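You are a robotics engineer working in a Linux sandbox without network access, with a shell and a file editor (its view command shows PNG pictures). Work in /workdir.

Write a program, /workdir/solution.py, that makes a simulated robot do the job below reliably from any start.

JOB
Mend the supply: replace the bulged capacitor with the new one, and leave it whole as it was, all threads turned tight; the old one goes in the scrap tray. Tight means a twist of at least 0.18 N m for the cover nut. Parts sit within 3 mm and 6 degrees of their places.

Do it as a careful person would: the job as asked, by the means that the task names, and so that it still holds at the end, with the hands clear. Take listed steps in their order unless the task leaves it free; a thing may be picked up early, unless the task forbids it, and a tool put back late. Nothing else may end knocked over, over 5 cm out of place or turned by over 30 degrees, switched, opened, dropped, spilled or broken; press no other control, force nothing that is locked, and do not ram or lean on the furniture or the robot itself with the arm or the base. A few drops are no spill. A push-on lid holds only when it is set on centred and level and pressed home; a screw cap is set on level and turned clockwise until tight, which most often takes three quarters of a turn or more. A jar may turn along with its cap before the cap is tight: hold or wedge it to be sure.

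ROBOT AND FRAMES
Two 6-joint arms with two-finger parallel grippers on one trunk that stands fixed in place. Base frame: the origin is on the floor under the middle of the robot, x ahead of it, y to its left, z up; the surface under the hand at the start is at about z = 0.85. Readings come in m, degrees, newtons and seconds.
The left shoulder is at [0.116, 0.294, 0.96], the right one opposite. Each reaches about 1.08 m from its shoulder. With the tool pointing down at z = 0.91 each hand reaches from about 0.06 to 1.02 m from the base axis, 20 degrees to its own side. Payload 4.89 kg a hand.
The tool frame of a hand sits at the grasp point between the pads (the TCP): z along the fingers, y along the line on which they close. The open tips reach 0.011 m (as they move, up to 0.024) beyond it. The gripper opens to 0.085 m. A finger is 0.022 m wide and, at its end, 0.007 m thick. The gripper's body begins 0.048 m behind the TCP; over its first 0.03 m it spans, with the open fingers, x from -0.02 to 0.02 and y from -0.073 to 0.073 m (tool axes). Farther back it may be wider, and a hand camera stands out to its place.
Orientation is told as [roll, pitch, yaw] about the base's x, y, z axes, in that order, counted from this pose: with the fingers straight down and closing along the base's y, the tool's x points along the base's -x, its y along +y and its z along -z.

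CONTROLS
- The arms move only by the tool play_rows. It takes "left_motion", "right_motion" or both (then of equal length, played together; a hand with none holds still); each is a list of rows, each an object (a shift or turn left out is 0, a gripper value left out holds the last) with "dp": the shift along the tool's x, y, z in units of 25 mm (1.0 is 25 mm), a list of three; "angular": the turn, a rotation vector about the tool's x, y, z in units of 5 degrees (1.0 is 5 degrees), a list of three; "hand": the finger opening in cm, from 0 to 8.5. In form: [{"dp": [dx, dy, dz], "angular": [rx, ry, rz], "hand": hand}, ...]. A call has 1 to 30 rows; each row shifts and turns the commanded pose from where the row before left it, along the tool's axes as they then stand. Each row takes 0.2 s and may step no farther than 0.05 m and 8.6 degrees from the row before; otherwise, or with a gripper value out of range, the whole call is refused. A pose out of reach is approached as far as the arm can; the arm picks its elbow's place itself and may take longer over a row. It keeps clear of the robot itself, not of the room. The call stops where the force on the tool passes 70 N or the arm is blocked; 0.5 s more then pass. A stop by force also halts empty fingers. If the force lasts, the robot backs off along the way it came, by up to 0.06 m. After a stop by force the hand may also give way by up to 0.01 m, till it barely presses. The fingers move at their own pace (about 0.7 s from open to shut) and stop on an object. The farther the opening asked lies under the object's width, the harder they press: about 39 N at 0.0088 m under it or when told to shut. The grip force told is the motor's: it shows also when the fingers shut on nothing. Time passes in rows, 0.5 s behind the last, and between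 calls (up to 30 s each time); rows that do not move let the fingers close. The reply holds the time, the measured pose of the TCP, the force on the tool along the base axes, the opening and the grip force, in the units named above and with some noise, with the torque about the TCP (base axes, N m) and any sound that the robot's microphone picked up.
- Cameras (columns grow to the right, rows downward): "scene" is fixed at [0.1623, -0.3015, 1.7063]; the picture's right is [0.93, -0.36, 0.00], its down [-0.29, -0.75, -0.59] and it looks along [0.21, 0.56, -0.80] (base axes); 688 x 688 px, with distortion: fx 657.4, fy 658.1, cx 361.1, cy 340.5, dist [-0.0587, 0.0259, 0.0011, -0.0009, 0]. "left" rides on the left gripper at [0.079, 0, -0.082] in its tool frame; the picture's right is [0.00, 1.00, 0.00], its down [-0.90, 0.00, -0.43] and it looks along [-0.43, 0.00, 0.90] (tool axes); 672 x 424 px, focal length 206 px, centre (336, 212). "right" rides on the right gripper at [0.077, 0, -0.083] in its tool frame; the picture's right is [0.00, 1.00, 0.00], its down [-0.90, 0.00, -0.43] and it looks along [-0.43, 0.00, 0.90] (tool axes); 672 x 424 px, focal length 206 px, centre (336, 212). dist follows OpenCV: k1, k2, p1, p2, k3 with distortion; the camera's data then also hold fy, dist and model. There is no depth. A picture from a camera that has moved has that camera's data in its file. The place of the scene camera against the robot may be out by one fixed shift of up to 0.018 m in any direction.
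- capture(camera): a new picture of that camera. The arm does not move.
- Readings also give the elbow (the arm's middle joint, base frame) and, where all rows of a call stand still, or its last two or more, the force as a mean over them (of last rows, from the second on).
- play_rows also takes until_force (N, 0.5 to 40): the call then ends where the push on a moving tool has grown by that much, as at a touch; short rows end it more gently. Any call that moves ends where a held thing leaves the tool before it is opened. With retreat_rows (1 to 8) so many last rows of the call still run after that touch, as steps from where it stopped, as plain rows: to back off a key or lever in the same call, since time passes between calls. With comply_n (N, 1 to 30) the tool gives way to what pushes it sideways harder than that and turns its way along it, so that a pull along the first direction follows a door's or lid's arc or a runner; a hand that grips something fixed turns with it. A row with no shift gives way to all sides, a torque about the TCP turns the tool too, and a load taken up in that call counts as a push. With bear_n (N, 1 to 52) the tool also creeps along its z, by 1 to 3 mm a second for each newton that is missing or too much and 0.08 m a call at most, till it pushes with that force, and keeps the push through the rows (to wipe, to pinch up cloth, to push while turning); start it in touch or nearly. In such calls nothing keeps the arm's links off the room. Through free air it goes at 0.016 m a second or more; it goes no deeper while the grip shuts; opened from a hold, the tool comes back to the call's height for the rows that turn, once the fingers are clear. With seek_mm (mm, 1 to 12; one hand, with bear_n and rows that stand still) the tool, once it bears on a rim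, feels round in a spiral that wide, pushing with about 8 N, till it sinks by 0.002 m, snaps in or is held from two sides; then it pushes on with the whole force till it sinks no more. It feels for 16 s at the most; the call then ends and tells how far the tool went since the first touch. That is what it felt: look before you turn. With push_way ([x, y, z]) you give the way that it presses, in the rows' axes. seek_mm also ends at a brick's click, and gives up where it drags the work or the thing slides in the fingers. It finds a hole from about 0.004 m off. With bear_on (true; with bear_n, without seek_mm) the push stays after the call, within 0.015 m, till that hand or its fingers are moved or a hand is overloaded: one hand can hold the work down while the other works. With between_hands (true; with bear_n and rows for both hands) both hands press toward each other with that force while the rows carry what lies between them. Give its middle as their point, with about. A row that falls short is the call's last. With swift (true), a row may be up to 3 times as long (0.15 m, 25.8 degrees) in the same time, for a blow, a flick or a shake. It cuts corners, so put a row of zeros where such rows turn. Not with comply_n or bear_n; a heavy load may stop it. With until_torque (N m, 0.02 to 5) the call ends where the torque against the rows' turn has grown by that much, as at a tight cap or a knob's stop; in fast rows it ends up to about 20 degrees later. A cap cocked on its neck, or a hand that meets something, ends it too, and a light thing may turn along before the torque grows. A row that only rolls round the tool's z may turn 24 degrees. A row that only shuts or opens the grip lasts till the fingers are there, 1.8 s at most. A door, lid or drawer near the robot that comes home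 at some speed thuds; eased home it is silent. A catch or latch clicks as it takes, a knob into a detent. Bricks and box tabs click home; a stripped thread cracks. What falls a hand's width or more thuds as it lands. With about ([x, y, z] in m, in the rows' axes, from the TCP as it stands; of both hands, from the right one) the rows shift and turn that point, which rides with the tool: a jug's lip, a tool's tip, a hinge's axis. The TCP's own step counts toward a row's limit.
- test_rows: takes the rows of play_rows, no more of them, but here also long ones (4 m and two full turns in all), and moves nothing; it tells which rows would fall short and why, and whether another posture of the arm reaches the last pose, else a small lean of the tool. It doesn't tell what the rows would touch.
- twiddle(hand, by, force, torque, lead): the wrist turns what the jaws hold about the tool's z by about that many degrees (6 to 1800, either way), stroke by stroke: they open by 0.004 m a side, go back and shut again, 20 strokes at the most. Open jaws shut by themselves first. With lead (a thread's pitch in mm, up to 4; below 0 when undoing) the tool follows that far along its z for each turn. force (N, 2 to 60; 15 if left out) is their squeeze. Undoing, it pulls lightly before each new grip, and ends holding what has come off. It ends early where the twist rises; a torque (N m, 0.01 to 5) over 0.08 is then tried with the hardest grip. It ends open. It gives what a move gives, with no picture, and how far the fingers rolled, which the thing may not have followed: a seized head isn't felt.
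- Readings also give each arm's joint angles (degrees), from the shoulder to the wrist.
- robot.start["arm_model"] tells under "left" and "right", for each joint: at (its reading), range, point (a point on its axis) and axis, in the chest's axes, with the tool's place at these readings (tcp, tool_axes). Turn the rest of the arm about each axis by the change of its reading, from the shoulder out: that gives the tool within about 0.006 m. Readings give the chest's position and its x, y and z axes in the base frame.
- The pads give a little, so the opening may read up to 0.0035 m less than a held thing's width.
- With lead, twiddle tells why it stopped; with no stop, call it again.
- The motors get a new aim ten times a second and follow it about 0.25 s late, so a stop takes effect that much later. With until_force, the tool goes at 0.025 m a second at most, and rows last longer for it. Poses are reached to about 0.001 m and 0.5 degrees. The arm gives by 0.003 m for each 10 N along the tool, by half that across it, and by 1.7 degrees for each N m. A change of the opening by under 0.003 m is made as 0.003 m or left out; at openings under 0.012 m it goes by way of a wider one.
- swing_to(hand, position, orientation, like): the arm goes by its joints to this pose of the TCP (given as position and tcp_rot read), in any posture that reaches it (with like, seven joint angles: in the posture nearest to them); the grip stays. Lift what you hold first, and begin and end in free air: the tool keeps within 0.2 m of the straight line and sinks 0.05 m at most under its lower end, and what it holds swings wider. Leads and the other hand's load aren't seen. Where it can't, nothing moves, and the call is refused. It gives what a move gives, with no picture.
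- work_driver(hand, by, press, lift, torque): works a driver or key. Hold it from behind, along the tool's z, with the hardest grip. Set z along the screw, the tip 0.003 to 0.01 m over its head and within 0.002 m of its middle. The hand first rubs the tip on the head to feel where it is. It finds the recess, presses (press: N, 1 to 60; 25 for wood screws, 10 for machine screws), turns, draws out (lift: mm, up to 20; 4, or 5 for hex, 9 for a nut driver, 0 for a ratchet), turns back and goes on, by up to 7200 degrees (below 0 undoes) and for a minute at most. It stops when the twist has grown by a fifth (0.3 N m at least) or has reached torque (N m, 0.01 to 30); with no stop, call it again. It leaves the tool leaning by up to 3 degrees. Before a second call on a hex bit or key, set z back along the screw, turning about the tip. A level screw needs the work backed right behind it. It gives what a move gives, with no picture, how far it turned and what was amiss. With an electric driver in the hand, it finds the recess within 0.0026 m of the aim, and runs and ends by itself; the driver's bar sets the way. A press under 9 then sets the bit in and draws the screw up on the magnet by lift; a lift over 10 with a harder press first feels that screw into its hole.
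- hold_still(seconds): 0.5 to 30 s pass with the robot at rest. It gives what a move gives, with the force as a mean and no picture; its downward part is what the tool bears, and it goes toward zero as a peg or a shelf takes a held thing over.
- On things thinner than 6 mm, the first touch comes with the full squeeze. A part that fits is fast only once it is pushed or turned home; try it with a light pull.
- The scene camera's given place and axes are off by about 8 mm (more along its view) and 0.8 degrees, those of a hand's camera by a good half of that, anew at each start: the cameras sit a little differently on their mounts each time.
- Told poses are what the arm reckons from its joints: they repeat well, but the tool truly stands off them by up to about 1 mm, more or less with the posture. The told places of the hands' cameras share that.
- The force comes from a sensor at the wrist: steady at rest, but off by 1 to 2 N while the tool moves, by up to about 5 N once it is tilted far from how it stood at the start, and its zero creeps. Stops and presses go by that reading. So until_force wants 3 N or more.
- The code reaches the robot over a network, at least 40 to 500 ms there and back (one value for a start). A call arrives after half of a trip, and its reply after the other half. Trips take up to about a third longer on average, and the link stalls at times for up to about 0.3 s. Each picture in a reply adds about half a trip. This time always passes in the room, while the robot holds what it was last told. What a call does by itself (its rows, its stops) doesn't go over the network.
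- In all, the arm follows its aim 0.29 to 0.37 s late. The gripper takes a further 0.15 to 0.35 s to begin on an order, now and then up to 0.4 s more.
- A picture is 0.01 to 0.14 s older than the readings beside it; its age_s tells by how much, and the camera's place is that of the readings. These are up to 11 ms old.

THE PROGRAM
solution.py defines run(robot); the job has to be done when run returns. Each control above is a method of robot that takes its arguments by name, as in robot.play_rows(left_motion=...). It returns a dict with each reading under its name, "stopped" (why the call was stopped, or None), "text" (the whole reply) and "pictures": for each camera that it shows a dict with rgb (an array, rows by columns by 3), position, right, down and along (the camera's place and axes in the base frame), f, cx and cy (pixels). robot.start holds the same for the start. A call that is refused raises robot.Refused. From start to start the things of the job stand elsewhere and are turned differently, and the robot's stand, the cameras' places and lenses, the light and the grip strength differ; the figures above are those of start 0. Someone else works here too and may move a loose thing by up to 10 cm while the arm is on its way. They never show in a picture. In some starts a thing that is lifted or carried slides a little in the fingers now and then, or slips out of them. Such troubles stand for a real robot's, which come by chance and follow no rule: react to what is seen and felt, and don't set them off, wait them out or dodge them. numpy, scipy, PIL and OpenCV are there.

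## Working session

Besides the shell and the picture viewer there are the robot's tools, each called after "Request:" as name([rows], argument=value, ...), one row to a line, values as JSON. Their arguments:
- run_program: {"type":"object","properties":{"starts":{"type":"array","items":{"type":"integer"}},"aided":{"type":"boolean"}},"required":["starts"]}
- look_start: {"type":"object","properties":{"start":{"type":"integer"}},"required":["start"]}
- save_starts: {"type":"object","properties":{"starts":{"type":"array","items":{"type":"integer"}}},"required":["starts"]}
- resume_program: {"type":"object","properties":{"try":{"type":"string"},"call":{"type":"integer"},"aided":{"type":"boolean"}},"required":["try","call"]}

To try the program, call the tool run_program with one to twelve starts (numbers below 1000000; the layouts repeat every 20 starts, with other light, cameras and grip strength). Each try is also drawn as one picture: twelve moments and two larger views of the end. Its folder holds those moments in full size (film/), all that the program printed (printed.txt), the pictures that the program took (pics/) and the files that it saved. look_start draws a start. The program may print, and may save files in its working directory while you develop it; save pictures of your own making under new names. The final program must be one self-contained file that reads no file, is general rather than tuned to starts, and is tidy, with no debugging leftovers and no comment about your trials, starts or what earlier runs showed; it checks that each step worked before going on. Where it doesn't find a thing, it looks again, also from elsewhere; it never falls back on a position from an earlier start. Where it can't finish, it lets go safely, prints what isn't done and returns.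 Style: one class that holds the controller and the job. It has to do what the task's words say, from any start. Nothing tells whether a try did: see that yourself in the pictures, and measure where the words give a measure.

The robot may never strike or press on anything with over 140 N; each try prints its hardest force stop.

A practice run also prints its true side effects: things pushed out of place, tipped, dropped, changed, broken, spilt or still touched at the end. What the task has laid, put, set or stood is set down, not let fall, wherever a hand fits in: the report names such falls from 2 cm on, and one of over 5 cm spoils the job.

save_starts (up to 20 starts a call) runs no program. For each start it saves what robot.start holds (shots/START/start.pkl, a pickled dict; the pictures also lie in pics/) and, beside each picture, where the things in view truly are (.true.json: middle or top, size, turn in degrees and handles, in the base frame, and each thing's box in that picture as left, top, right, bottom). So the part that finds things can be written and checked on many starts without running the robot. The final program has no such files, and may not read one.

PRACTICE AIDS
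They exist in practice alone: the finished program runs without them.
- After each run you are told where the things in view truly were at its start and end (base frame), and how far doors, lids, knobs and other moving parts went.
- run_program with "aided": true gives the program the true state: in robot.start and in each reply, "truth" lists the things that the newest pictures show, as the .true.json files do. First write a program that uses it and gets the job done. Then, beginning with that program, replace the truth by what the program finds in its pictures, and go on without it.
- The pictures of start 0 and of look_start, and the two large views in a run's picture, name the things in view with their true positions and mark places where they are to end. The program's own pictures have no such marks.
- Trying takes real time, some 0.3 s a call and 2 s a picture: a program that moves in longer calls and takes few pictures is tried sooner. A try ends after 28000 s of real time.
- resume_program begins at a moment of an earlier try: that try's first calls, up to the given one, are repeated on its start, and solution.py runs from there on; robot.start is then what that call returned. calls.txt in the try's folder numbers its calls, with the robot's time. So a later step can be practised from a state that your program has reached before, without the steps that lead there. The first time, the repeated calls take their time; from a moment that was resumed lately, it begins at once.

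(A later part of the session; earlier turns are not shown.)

View /workdir/dev/sc0.png

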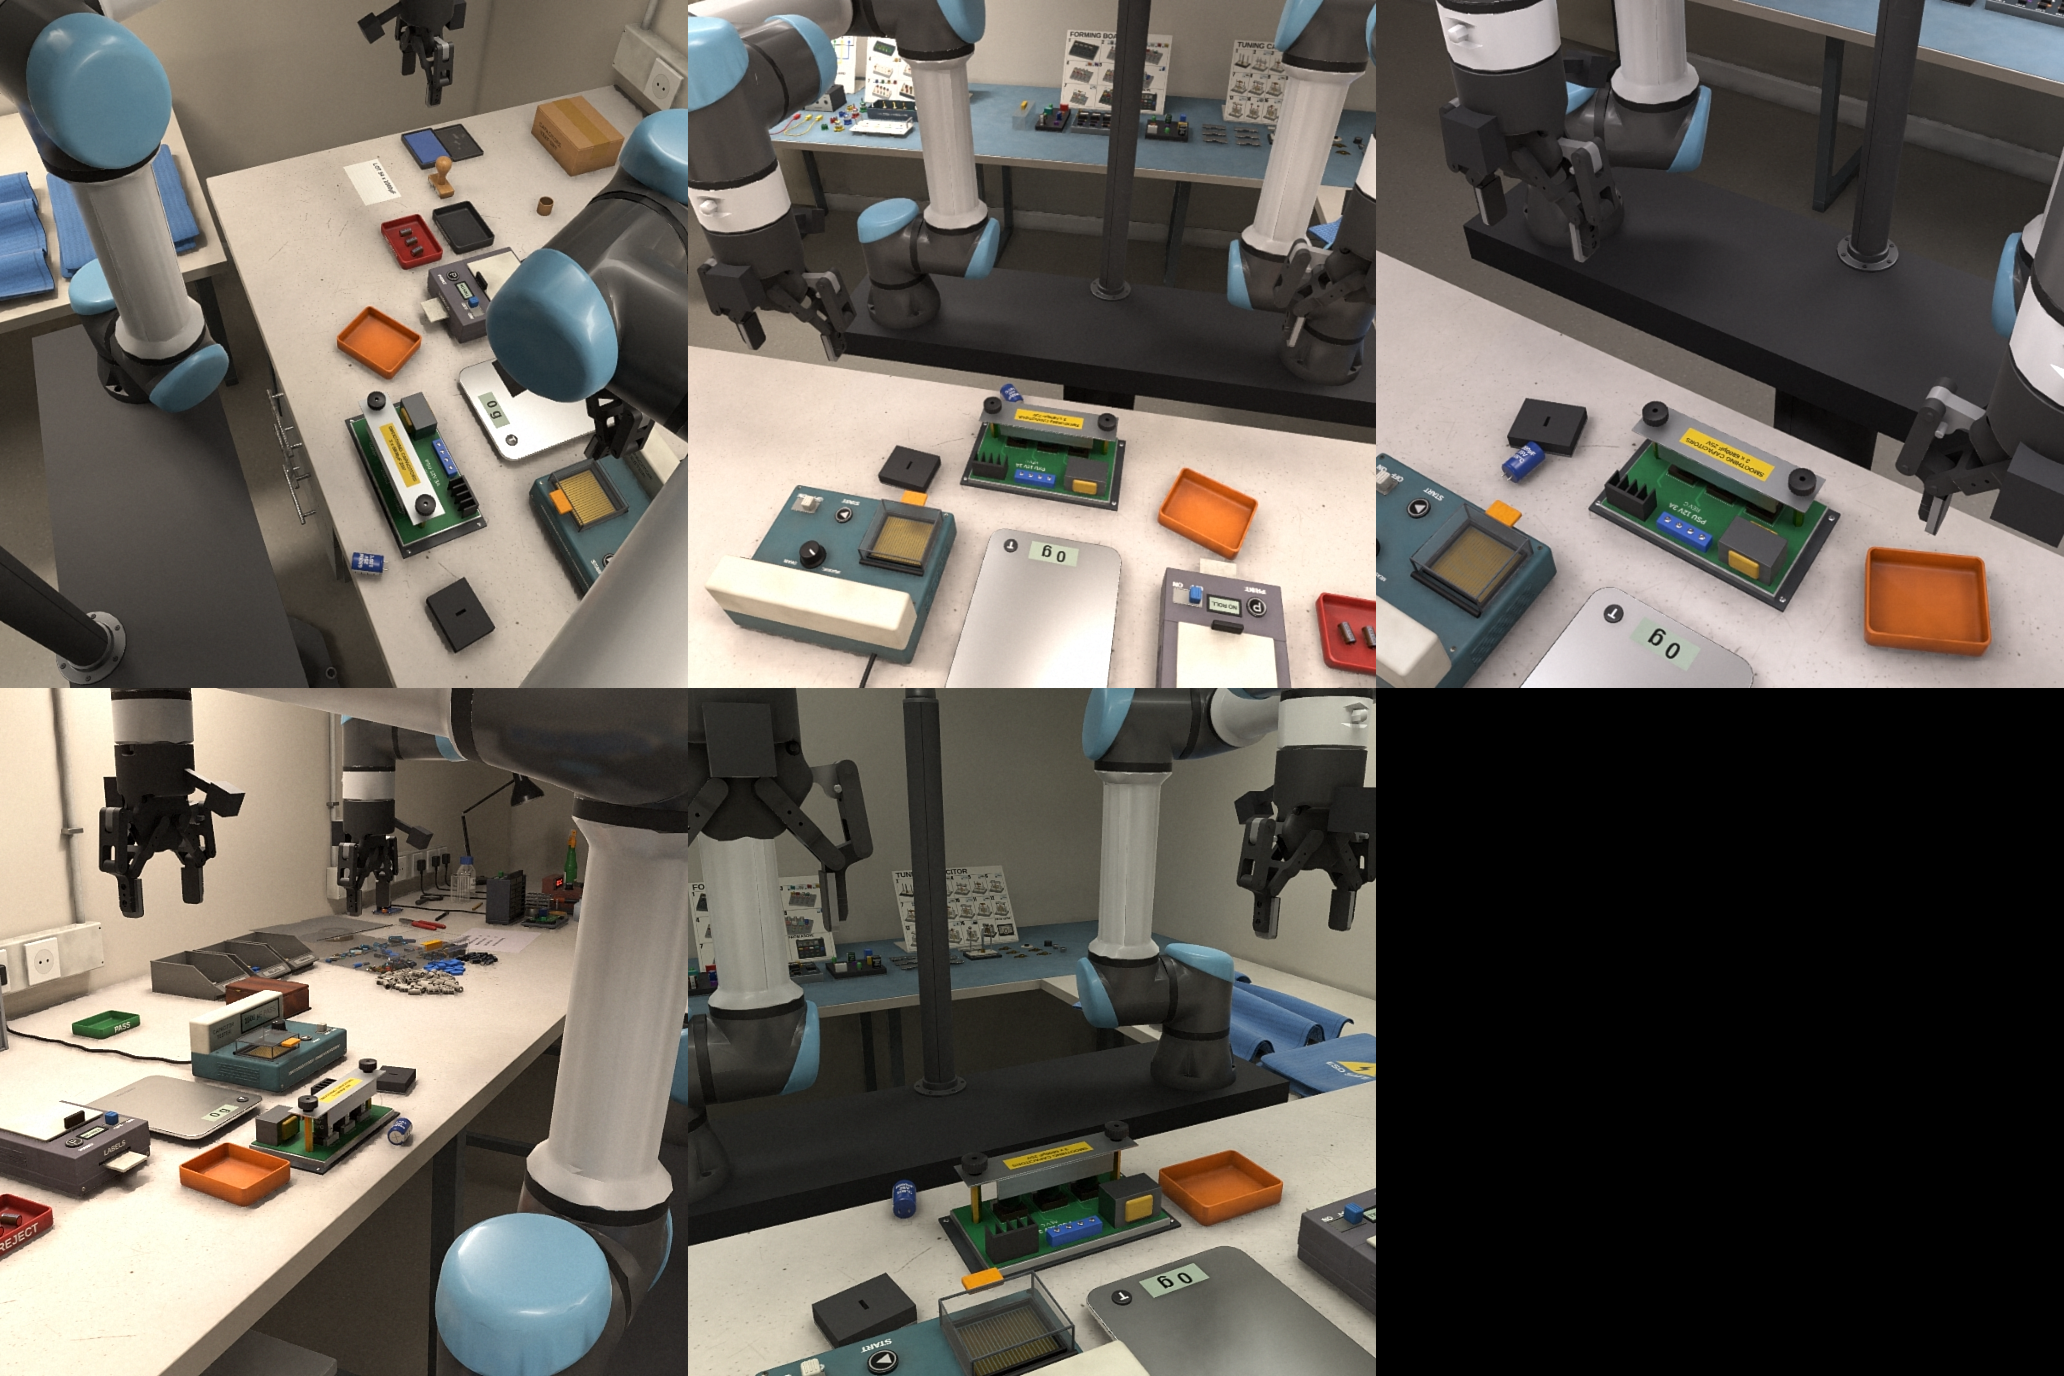

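```bash
cd /workdir; python3 -c "
from PIL import Image
for k in range(2):
    W=Image.new('RGB',(672*3,424*4))
    for i in range(10):
        W.paste(Image.open(f'shots/{k*10+i}/pics/000_right.png'),((i%3)*672,(i//3)*424))
    W.save(f'dev/r{k}.png')
"
```

```text
(no output)
```

View /workdir/dev/r0.png

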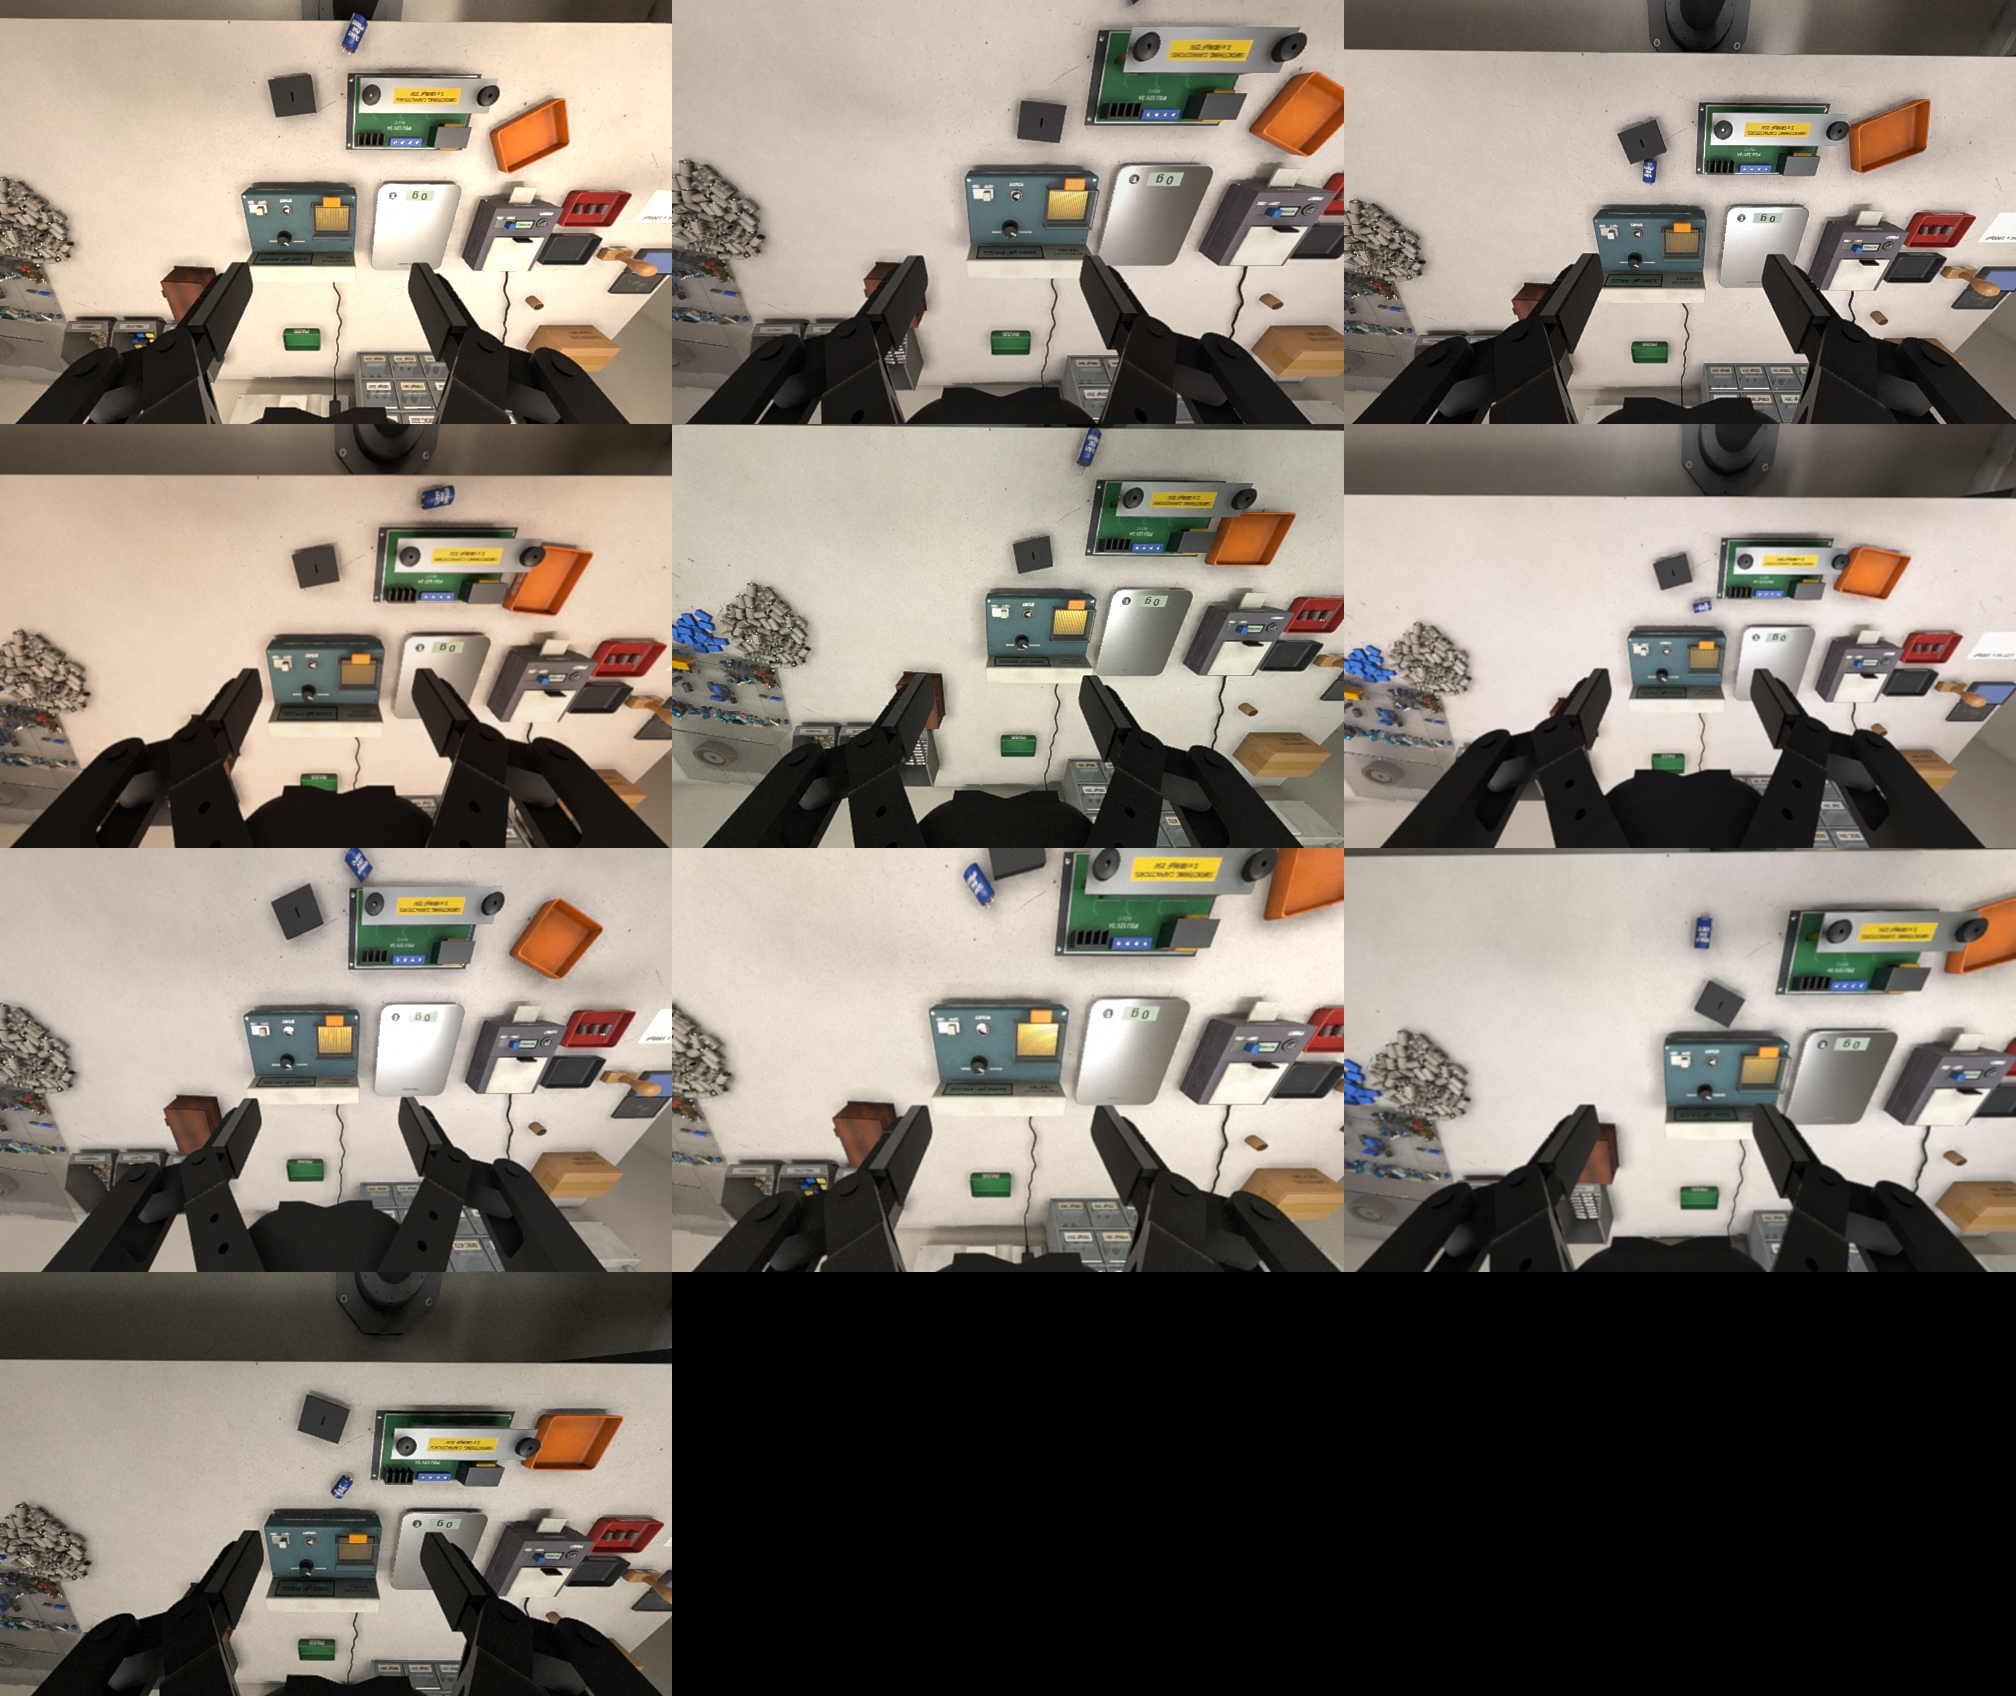

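View /workdir/dev/r1.png

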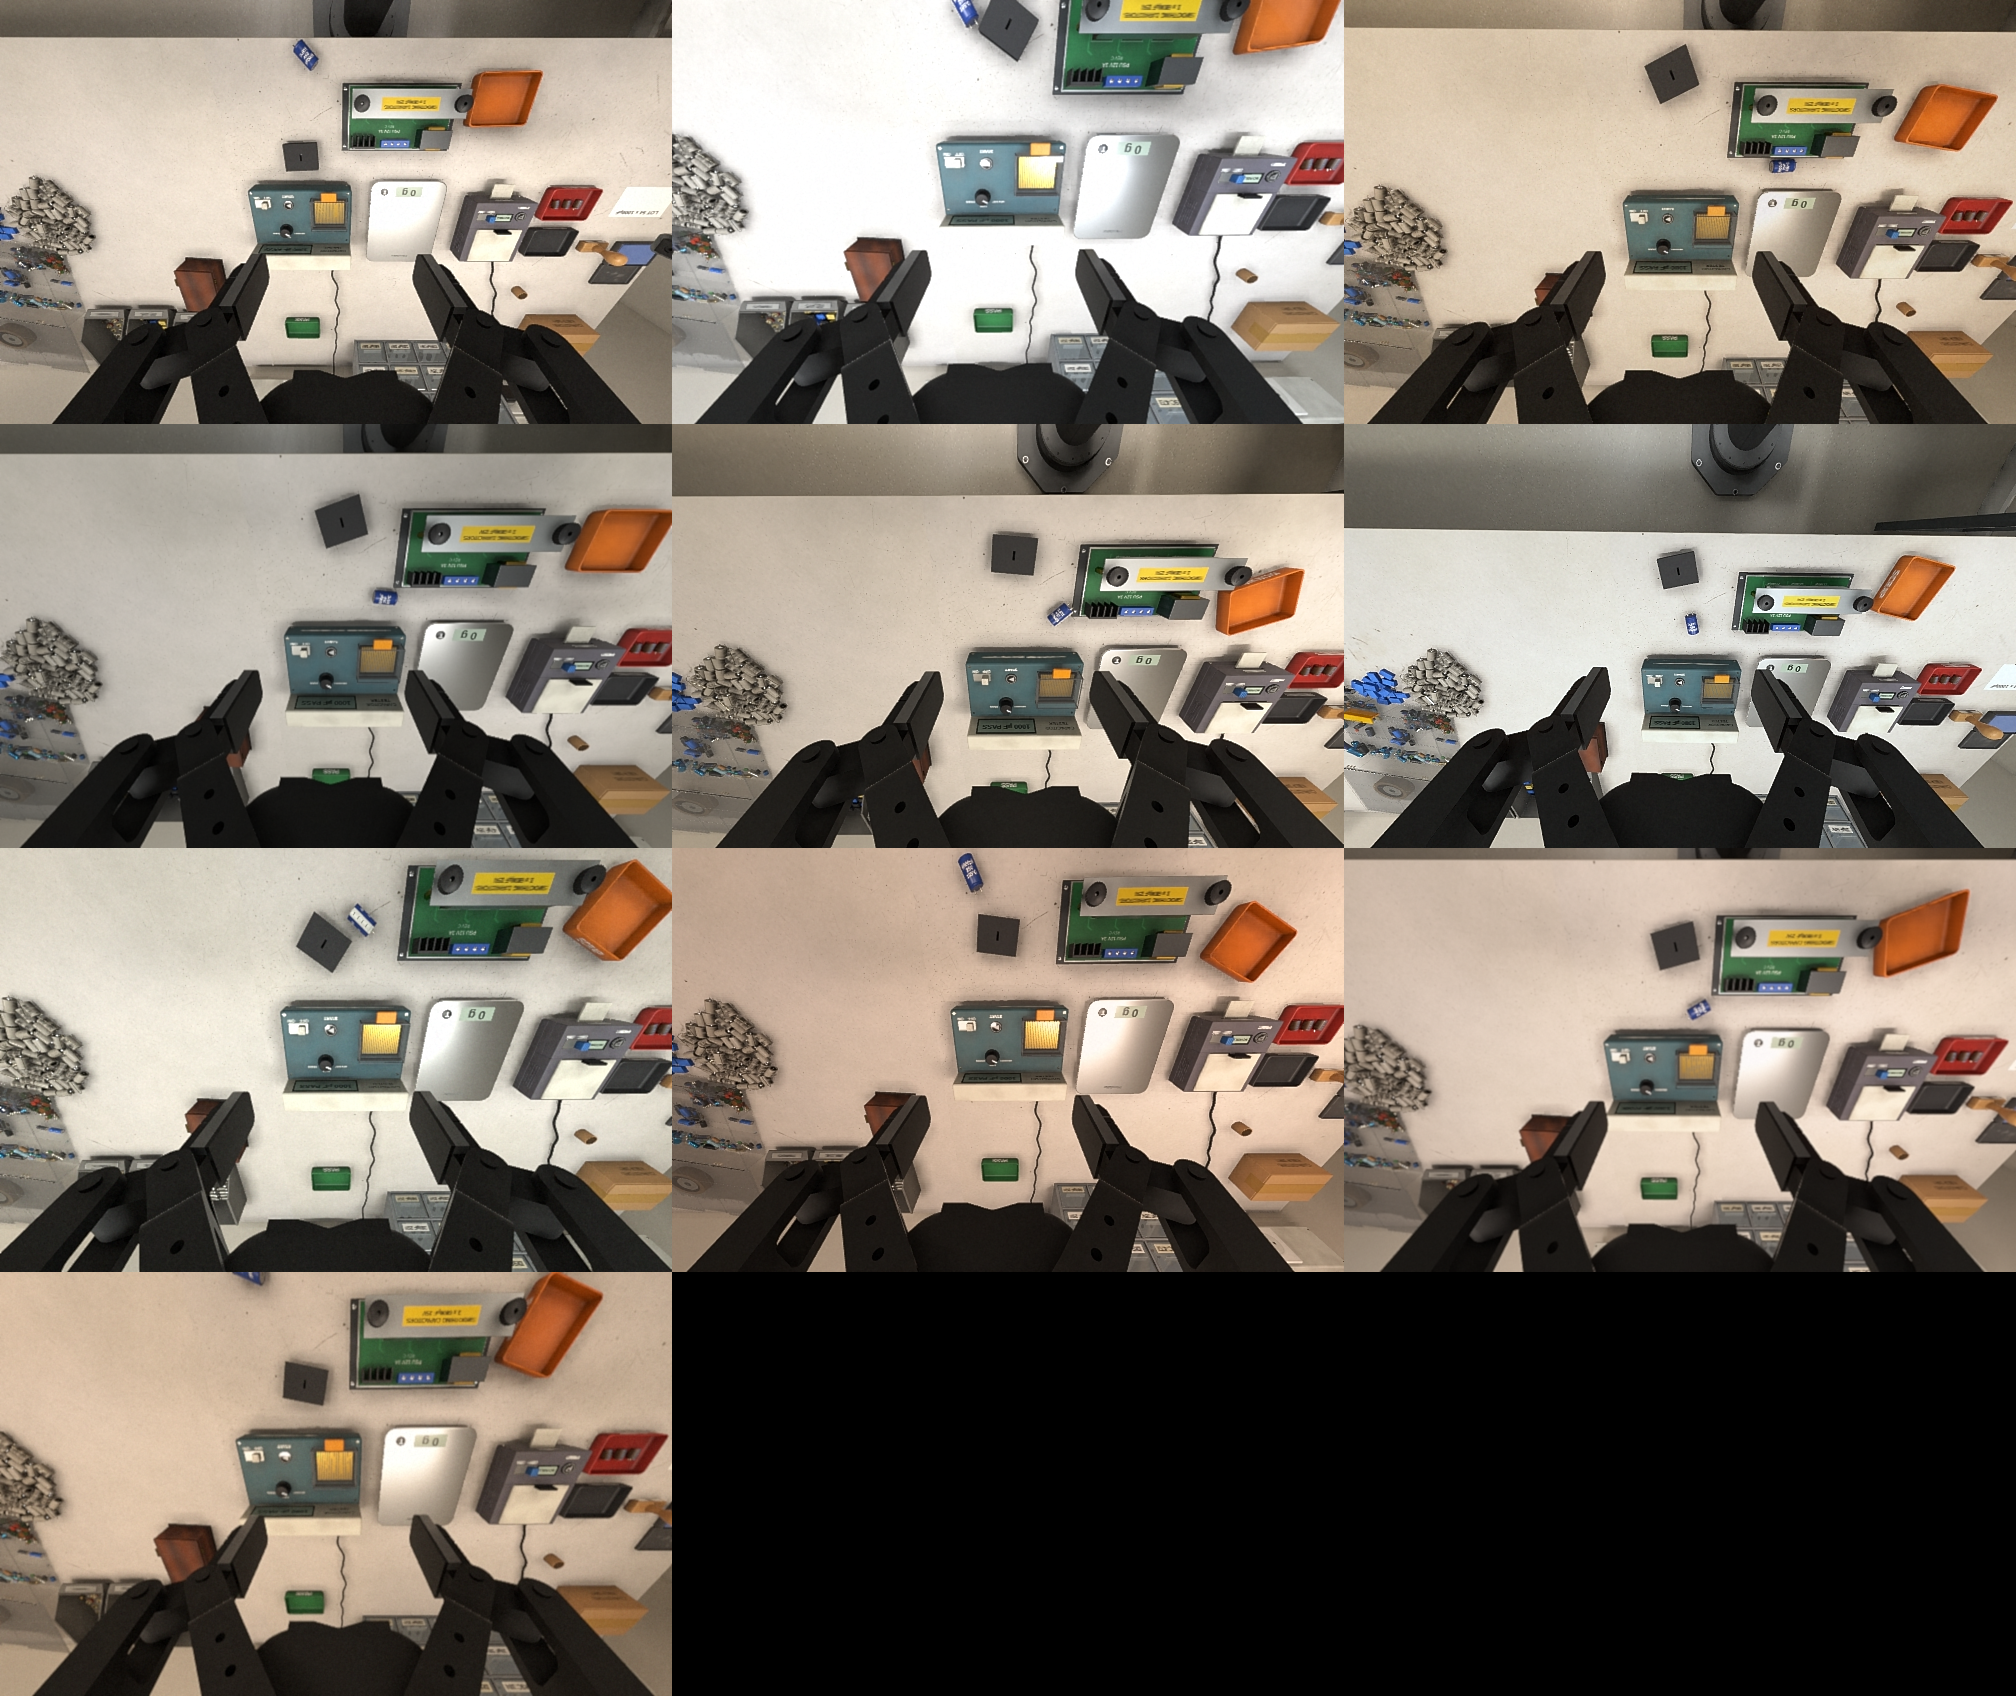

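```bash
cd /workdir; cat > dev/lib0.py <<'E'
import numpy as np, cv2, time
from scipy.spatial.transform import Rotation as Rot
R0=np.diag([-1.,1,-1])
def rpy(r,p,y): return Rot.from_euler('xyz',[r,p,y],degrees=True).as_matrix()@R0
def torpy(R): return Rot.from_matrix(R@R0).as_euler('xyz',degrees=True)
class B:
    def __init__(s,robot):
        s.r=robot; s.s=dict(robot.start); s.n=0
        s.cmd={h:s.pose(h) for h in('left','right')}
    def pose(s,h): return np.array(s.s[h+'_position'],float), rpy(*s.s[h+'_tcp_rot'])
    def call(s,name,verbose=False,**k):
        o=getattr(s.r,name)(**k); s.s.update(o); s.last=o
        if verbose: print('>>',name,{a:b for a,b in k.items() if 'motion' not in a},'\n',o['text'])
        return o
    def brief(s,h,tag=''):
        print(tag,'t',s.s['time_s'],h,s.s[h+'_position'],s.s[h+'_tcp_rot'],'F',s.s[h+'_force'],'M',s.s[h+'_moment'],'w',s.s[h+'_grip_width'],s.s[h+'_gripper_force'],'stop',s.s['stopped'], s.s.get('sound'))
    def rows(s,h,p,R,step=0.03,ang=8,hand=None):
        p0,Ra=s.pose(h)
        rv=Rot.from_matrix(Ra.T@R).as_rotvec()
        n=int(max(1,np.ceil(np.linalg.norm(p-p0)/step),np.ceil(np.degrees(np.linalg.norm(rv))/ang)))
        out=[];Rc=Ra
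        for i in range(n):
            row={'dp':list(map(float,Rc.T@(p-p0)/n/0.025)),'angular':list(map(float,np.degrees(rv)/n/5))}
            if hand is not None: row['hand']=hand
            out.append(row); Rc=Rc@Rot.from_rotvec(rv/n).as_matrix()
        return out
    def go(s,h,p,R=None,step=0.03,ang=8,hand=None,verbose=False,**k):
        if R is None: R=s.pose(h)[1]
        rows=s.rows(h,np.array(p,float),R,step,ang,hand)
        for i in range(0,len(rows),30):
            o=s.call('play_rows',verbose,**{h+'_motion':rows[i:i+30]},**k)
            if o['stopped']: break
        s.brief(h,'go %s'%np.round(p,4))
        return o
    def grip(s,h,w,verbose=False):
        o=s.call('play_rows',verbose,**{h+'_motion':[{'hand':w}]}); s.brief(h,'grip'); return o
    def cap(s,c):
        return s.call('capture',camera=c)['pictures'][c]
    def truth(s,name):
        return [t for t in s.s.get('truth',[]) if name in t['name']]
E
cat dev/lib0.py > solution.py; cat >> solution.py <<'E'
def run(robot):
    b=B(robot); h='right'
    print(type(robot.start['truth']), str(robot.start['truth'])[:300])
    print([a for a in dir(robot) if not a.startswith('_')])
    T=robot.start['truth']
    if isinstance(T,dict): T=T['things']
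    g=lambda n:[t for t in T if n in t['name']]
    cov=np.array(g('capacitor cover')[0]['centre']); new=np.array(g('new cap')[0]['centre'])
    o=b.go(h,[cov[0]+0.03,cov[1],1.05],rpy(0,0,0),verbose=True)
    print(o.keys(), o['pictures'].keys())
    o=b.call('capture',True,camera=h); print(o.keys())
    b.go(h,[cov[0]+0.03,cov[1],0.97],rpy(0,0,0)); b.cap(h)
    b.go(h,[cov[0]-0.02,cov[1],0.97],rpy(0,-20,0)); b.cap(h)
    b.go(h,[cov[0]-0.05,cov[1],0.95],rpy(0,-40,0)); b.cap(h)
    b.go(h,[cov[0],cov[1]-0.082,0.97],rpy(0,0,0)); b.cap(h)
    b.go(h,[new[0]+0.03,new[1],0.97],rpy(0,0,0)); b.cap(h)
    b.go(h,[new[0]+0.03,new[1],0.92],rpy(0,0,0)); b.cap(h)
    b.go(h,[new[0],new[1],0.90],rpy(0,0,0)); b.cap(h)
    b.go(h,[new[0],new[1],0.90],rpy(0,0,-90)); b.cap(h)
    b.go(h,[new[0],new[1],1.0],rpy(0,0,0)); b.cap(h)
E
```

```text
(no output)
```

Request:
run_program(starts=[8], aided=true)

```text
start 8: the program ran to its end; ended at 27 s after 20 calls; force stops 0; side effects: none; picture: runs/002_start8/film.png
truly, at the start (base frame, m): capacitor cover middle [0.466, 0.01, 0.908], turned -90.0 degrees; smoothing capacitor middle [0.466, 0.056, 0.89], turned -90.0 degrees; new capacitor middle [0.456, -0.234, 0.862], turned 175.0 degrees; smoothing capacitor middle [0.466, -0.036, 0.89], turned -90.0 degrees; cover nut middle [0.466, 0.092, 0.928], turned -90.0 degrees; cover nut middle [0.466, -0.072, 0.928], turned -90.0 degrees; bulged capacitor middle [0.466, 0.01, 0.89], turned -90.0 degrees; scrap tray top [0.463, 0.216, 0.854], turned -74.0 degrees; tester switch middle [0.655, -0.263, 0.908], slid to 0.0 (shut 0.0, open 0.014); print key middle [0.681, 0.285, 0.907], slid to -0.0 (shut 0.0, open 0.002); printer switch middle [0.683, 0.217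, 0.913], slid to 0.0 (shut 0.0, open 0.014); tester start key middle [0.658, -0.215, 0.902], slid to -0.0 (shut 0.0, open 0.002); tester dial middle [0.718, -0.225, 0.909], turned to 0.0 degrees (shut 0.0, open 120.0); tester cover middle [0.664, -0.128, 0.92], turned to -0.0 degrees (shut 0.0, open 100.0); printer lid middle [0.753, 0.25, 0.908], turned to -0.0 degrees (shut 0.0, open 100.0); small foam holder middle [0.566, -0.202, 0.86], turned -117.0 degrees
truly, at the end (base frame, m): capacitor cover middle [0.466, 0.01, 0.908], turned -90.0 degrees; smoothing capacitor middle [0.466, 0.056, 0.89], turned -90.0 degrees; new capacitor middle [0.456, -0.234, 0.862], turned 175.0 degrees; smoothing capacitor middle [0.466, -0.036, 0.89], turned -90.0 degrees; cover nut middle [0.466, 0.092, 0.928], turned -90.0 degrees; cover nut middle [0.466, -0.072, 0.928], turned -90.0 degrees; bulged capacitor middle [0.466, 0.01, 0.89], turned -90.0 degrees; scrap tray top [0.463, 0.216, 0.854], turned -74.0 degrees; small foam holder middle [0.566, -0.202, 0.86], turned -117.0 degrees; tester switch middle [0.655, -0.263, 0.908], slid to 0.0 (shut 0.0, open 0.014); tester start key middle [0.658, -0.215, 0.902], slid to -0.0 (shut 0.0, open 0.002); tester cover middle [0.664, -0.128, 0.92], turned to -0.0 degrees (shut 0.0, open 100.0); print key middle [0.681, 0.285, 0.907], slid to -0.0 (shut 0.0, open 0.002); printer switch middle [0.683, 0.217, 0.913], slid to 0.0 (shut 0.0, open 0.014); tester dial middle [0.718, -0.225, 0.909], turned to 0.0 degrees (shut 0.0, open 120.0); printer lid middle [0.753, 0.25, 0.908], turned to -0.0 degrees (shut 0.0, open 100.0)
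truly, parts that move: tester switch slides from 0 (shut) to 14 (open) mm: 0 at the start, 0 to 0 on the way, 0 at the end; print key slides from 0 (shut) to 2 (open) mm: -0 at the start, -0 to -0 on the way, -0 at the end; printer switch slides from 0 (shut) to 14 (open) mm: 0 at the start, 0 to 0 on the way, 0 at the end; tester start key slides from 0 (shut) to 2 (open) mm: -0 at the start, -0 to -0 on the way, -0 at the end; tester dial turns from 0 (shut) to 120 (open) degrees: 0 at the start, 0 to 0 on the way, 0 at the end; tester cover turns from 0 (shut) to 100 (open) degrees: -0 at the start, -0 to -0 on the way, -0 at the end; printer lid turns from 0 (shut) to 100 (open) degrees: -0 at the start, -0 to -0 on the way, -0 at the end; parts scale tare button slides from 0 (shut) to 2 (open) mm: -0 at the start, -0 to -0 on the way, -0 at the end
ht_position: [0.4958, 0.0101, 1.0497]
right_tcp_rot: [-0.1, 0.0, -0.1]
right_force: [0.0, -0.2, 0.1]
right_moment: [0.05, 0.01, -0.01]
right_grip_width: 0.0852
right_gripper_force: 0.1
right_joint angles: [32.0, 15.5, 0.0, 86.0, 101.4, 90.1, 32.1]
right_elbow: [0.1531, -0.3539, 1.3701]
right joints allow a turn about the tool's z of: [140.0, -200.0]
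chest position: [0.0001, -0.0001, 0.9599]
chest axes: [[1.0, 0.0, 0.0], [0.0, 1.0, 0.0], [0.0, 0.0, 1.0]]
go [0.496 0.01  1.05 ] t 3.1 right [0.4958, 0.0101, 1.0497] [-0.1, 0.0, -0.1] F [0.0, -0.2, 0.1] M [0.05, 0.01, -0.01] w 0.0852 0.1 stop None None
dict_keys(['stopped', 'text', 'time_s', 'left_position', 'left_tcp_rot', 'left_force', 'left_moment', 'left_grip_width', 'left_gripper_force', 'left_joint angles', 'left_elbow', 'right_position', 'right_tcp_rot', 'right_force', 'right_moment', 'right_grip_width', 'right_gripper_force', 'right_joint angles', 'right_elbow', "right joints allow a turn about the tool's z of", 'chest position', 'chest axes', 'truth', 'pictures']) dict_keys([])
>> capture {'camera': 'right'} 
 taken
dict_keys(['stopped', 'text', 'taken', 'truth', 'pictures'])
go [0.496 0.01  0.97 ] t 5.2 right [0.4963, 0.0096, 0.9704] [0.0, 0.0, -0.1] F [0.0, 0.3, 0.5] M [-0.04, 0.02, 0.01] w 0.0852 0.1 stop None None
go [0.446 0.01  0.97 ] t 7.3 right [0.4456, 0.0098, 0.9697] [0.2, -20.0, 0.3] F [-0.3, 0.3, -0.2] M [-0.01, 0.01, -0.01] w 0.0852 0.1 stop None None
go [0.416 0.01  0.95 ] t 9.4 right [0.4158, 0.0099, 0.9498] [-0.1, -39.8, 0.0] F [-0.8, 0.8, -0.1] M [-0.05, -0.07, -0.06] w 0.0852 0.0 stop None None
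go [ 0.466 -0.072  0.97 ] t 11.9 right [0.4661, -0.0722, 0.9704] [0.1, -0.3, 0.2] F [-0.3, 0.4, -0.2] M [-0.06, -0.03, 0.0] w 0.0852 0.0 stop None None
go [ 0.486 -0.234  0.97 ] t 14.6 right [0.4856, -0.2345, 0.9709] [0.0, 0.0, -0.3] F [0.1, 0.6, -0.2] M [-0.09, 0.01, 0.0] w 0.0852 0.0 stop None None
go [ 0.486 -0.234  0.92 ] t 16.5 right [0.4856, -0.2341, 0.9198] [-0.2, 0.2, 0.2] F [0.1, 0.2, 0.2] M [-0.03, 0.02, 0.01] w 0.0852 0.1 stop None None
go [ 0.456 -0.234  0.9  ] t 18.4 right [0.4564, -0.2334, 0.8995] [0.0, -0.3, -0.2] F [0.1, 0.1, 0.0] M [-0.02, 0.02, 0.02] w 0.0852 0.1 stop None None
go [ 0.456 -0.234  0.9  ] t 22.3 right [0.4556, -0.2337, 0.8993] [-0.1, 0.1, -90.0] F [0.2, 0.1, 0.1] M [0.0, 0.04, -0.01] w 0.0852 0.1 stop None None
go [ 0.456 -0.234  1.   ] t 26.3 right [0.456, -0.2342, 1.0004] [0.0, -0.1, 0.0] F [-0.4, 0.4, -0.7] M [-0.05, -0.04, -0.01] w 0.0852 0.0 stop None None
```

```bash
cd /workdir; ls runs/002_start8 runs/002_start8/pics runs/002_start8/film; head -30 runs/002_start8/printed.txt; cat runs/002_start8/calls.txt; cat > dev/mont.py <<'E'
import sys,glob
from PIL import Image, ImageDraw
def mont(files,out,cols=3,scale=1,crop=None):
    ims=[]
    for f in files:
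        im=Image.open(f).convert('RGB')
        if crop: im=im.crop(crop)
        if scale!=1: im=im.resize((int(im.width*scale),int(im.height*scale)),Image.LANCZOS)
        ImageDraw.Draw(im).text((3,3),'/'.join(f.split('/')[-3:]).replace('/pics',''),fill=(255,0,255))
        ims.append(im)
    w=max(i.width for i in ims);h=max(i.height for i in ims)
    W=Image.new('RGB',(w*min(cols,len(ims)),h*((len(ims)+cols-1)//cols)))
    for i,im in enumerate(ims): W.paste(im,((i%cols)*w,(i//cols)*h))
    W.save(out)
if __name__=='__main__':
    import argparse
    a=argparse.ArgumentParser(); a.add_argument('f',nargs='+'); a.add_argument('-o',default='/workdir/dev/m.png'); a.add_argument('-c',type=int,default=3); a.add_argument('-s',type=float,default=1); a.add_argument('-k',default=None)
    a=a.parse_args(); mont(a.f,a.o,a.c,a.s,tuple(map(int,a.k.split(','))) if a.k else None)
E
python3 dev/mont.py $(ls runs/002_start8/pics/*right.png | tail -n +2)
```

```text
runs/002_start8:
calls.txt
film
film.png
pics
printed.txt
solution.py

runs/002_start8/film:
00_0s.png
01_0s.png
02_5s.png
03_5s.png
04_12s.png
05_12s.png
06_18s.png
07_18s.png
08_26s.png
09_26s.png
10_27s.png
11_27s.png

runs/002_start8/pics:
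000_left.json
000_left.png
000_right.json
000_right.png
000_scene.json
000_scene.png
002_right.json
002_right.png
005_right.json
005_right.png
007_right.json
007_right.png
009_right.json
009_right.png
012_right.json
012_right.png
014_right.json
014_right.png
016_right.json
016_right.png
019_right.json
019_right.png
021_right.json
021_right.png
024_right.json
024_right.png
<class 'list'> [{'name': 'capacitor cover', 'centre': [0.466, 0.01, 0.908], 'size': [0.194, 0.044, 0.024], 'yaw': -90.0, 'tilt': 0, 'foot_top_z': [0.896, 0.92]}, {'name': 'smoothing capacitor', 'centre': [0.466, 0.056, 0.89], 'size': [0.025, 0.025, 0.047], 'yaw': -90.0, 'tilt': 0, 'foot_top_z': [0.866, 0.913]}, {'
['Refused', 'start']
>> play_rows {} 
 time_s: 3.1
left_position: [0.604, 0.2919, 1.1592]
left_tcp_rot: [0.0, -0.1, 0.1]
left_force: [0.0, 0.4, -0.2]
left_moment: [-0.05, 0.01, 0.0]
left_grip_width: 0.0852
left_gripper_force: 0.1
left_joint angles: [-0.6, 6.8, 0.0, 80.4, 87.4, 90.0, -0.6]
left_elbow: [0.1099, 0.4138, 1.382]
right_position: [0.4958, 0.0101, 1.0497]
right_tcp_rot: [-0.1, 0.0, -0.1]
right_force: [0.0, -0.2, 0.1]
right_moment: [0.05, 0.01, -0.01]
right_grip_width: 0.0852
right_gripper_force: 0.1
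right_joint angles: [32.0, 15.5, 0.0, 86.0, 101.4, 90.1, 32.1]
right_elbow: [0.1531, -0.3539, 1.3701]
right joints allow a turn about the tool's z of: [140.0, -200.0]
chest position: [0.0001, -0.0001, 0.9599]
chest axes: [[1.0, 0.0, 0.0], [0.0, 1.0, 0.0], [0.0, 0.0, 1.0]]
go [0.496 0.01  1.05 ] t 3.1 right [0.4958, 0.0101, 1.0497] [-0.1, 0.0, -0.1] F [0.0, -0.2, 0.1] M [0.05, 0.01, -0.01] w 0.0852 0.1 stop None None
dict_keys(['stopped', 'text', 'time_s', 'left_position', 'left_tcp_rot', 'left_force', 'left_moment', 'left_grip_width', 'left_gripper_force', 'left_joint angles', 'left_elbow', 'right_position', 'right_tcp_rot', 'right_force', 'right_moment', 'right_grip_width', 'right_gripper_force', 'right_joint angles', 'right_elbow', "right joints allow a turn about the tool's z of", 'chest position', 'chest axes', 'truth', 'pictures']) dict_keys([])
>> capture {'camera': 'right'} 
 taken
dict_keys(['stopped', 'text', 'taken', 'truth', 'pictures'])
go [0.496 0.01  0.97 ] t 5.2 right [0.4963, 0.0096, 0.9704] [0.0, 0.0, -0.1] F [0.0, 0.3, 0.5] M [-0.04, 0.02, 0.01] w 0.0852 0.1 stop None None
go [0.446 0.01  0.97 ] t 7.3 right [0.4456, 0.0098, 0.9697] [0.2, -20.0, 0.3] F [-0.3, 0.3, -0.2] M [-0.01, 0.01, -0.01] w 0.0852 0.1 stop None None
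1 3.1 s play_rows
2 3.5 s capture
3 5.2 s play_rows
4 5.6 s capture
5 7.3 s play_rows
6 7.7 s capture
7 9.4 s play_rows
8 9.8 s capture
9 11.9 s play_rows
10 12.2 s capture
11 14.6 s play_rows
12 14.9 s capture
13 16.5 s play_rows
14 16.8 s capture
15 18.4 s play_rows
16 18.8 s capture
17 22.3 s play_rows
18 22.7 s capture
19 26.3 s play_rows
20 26.6 s capture
```

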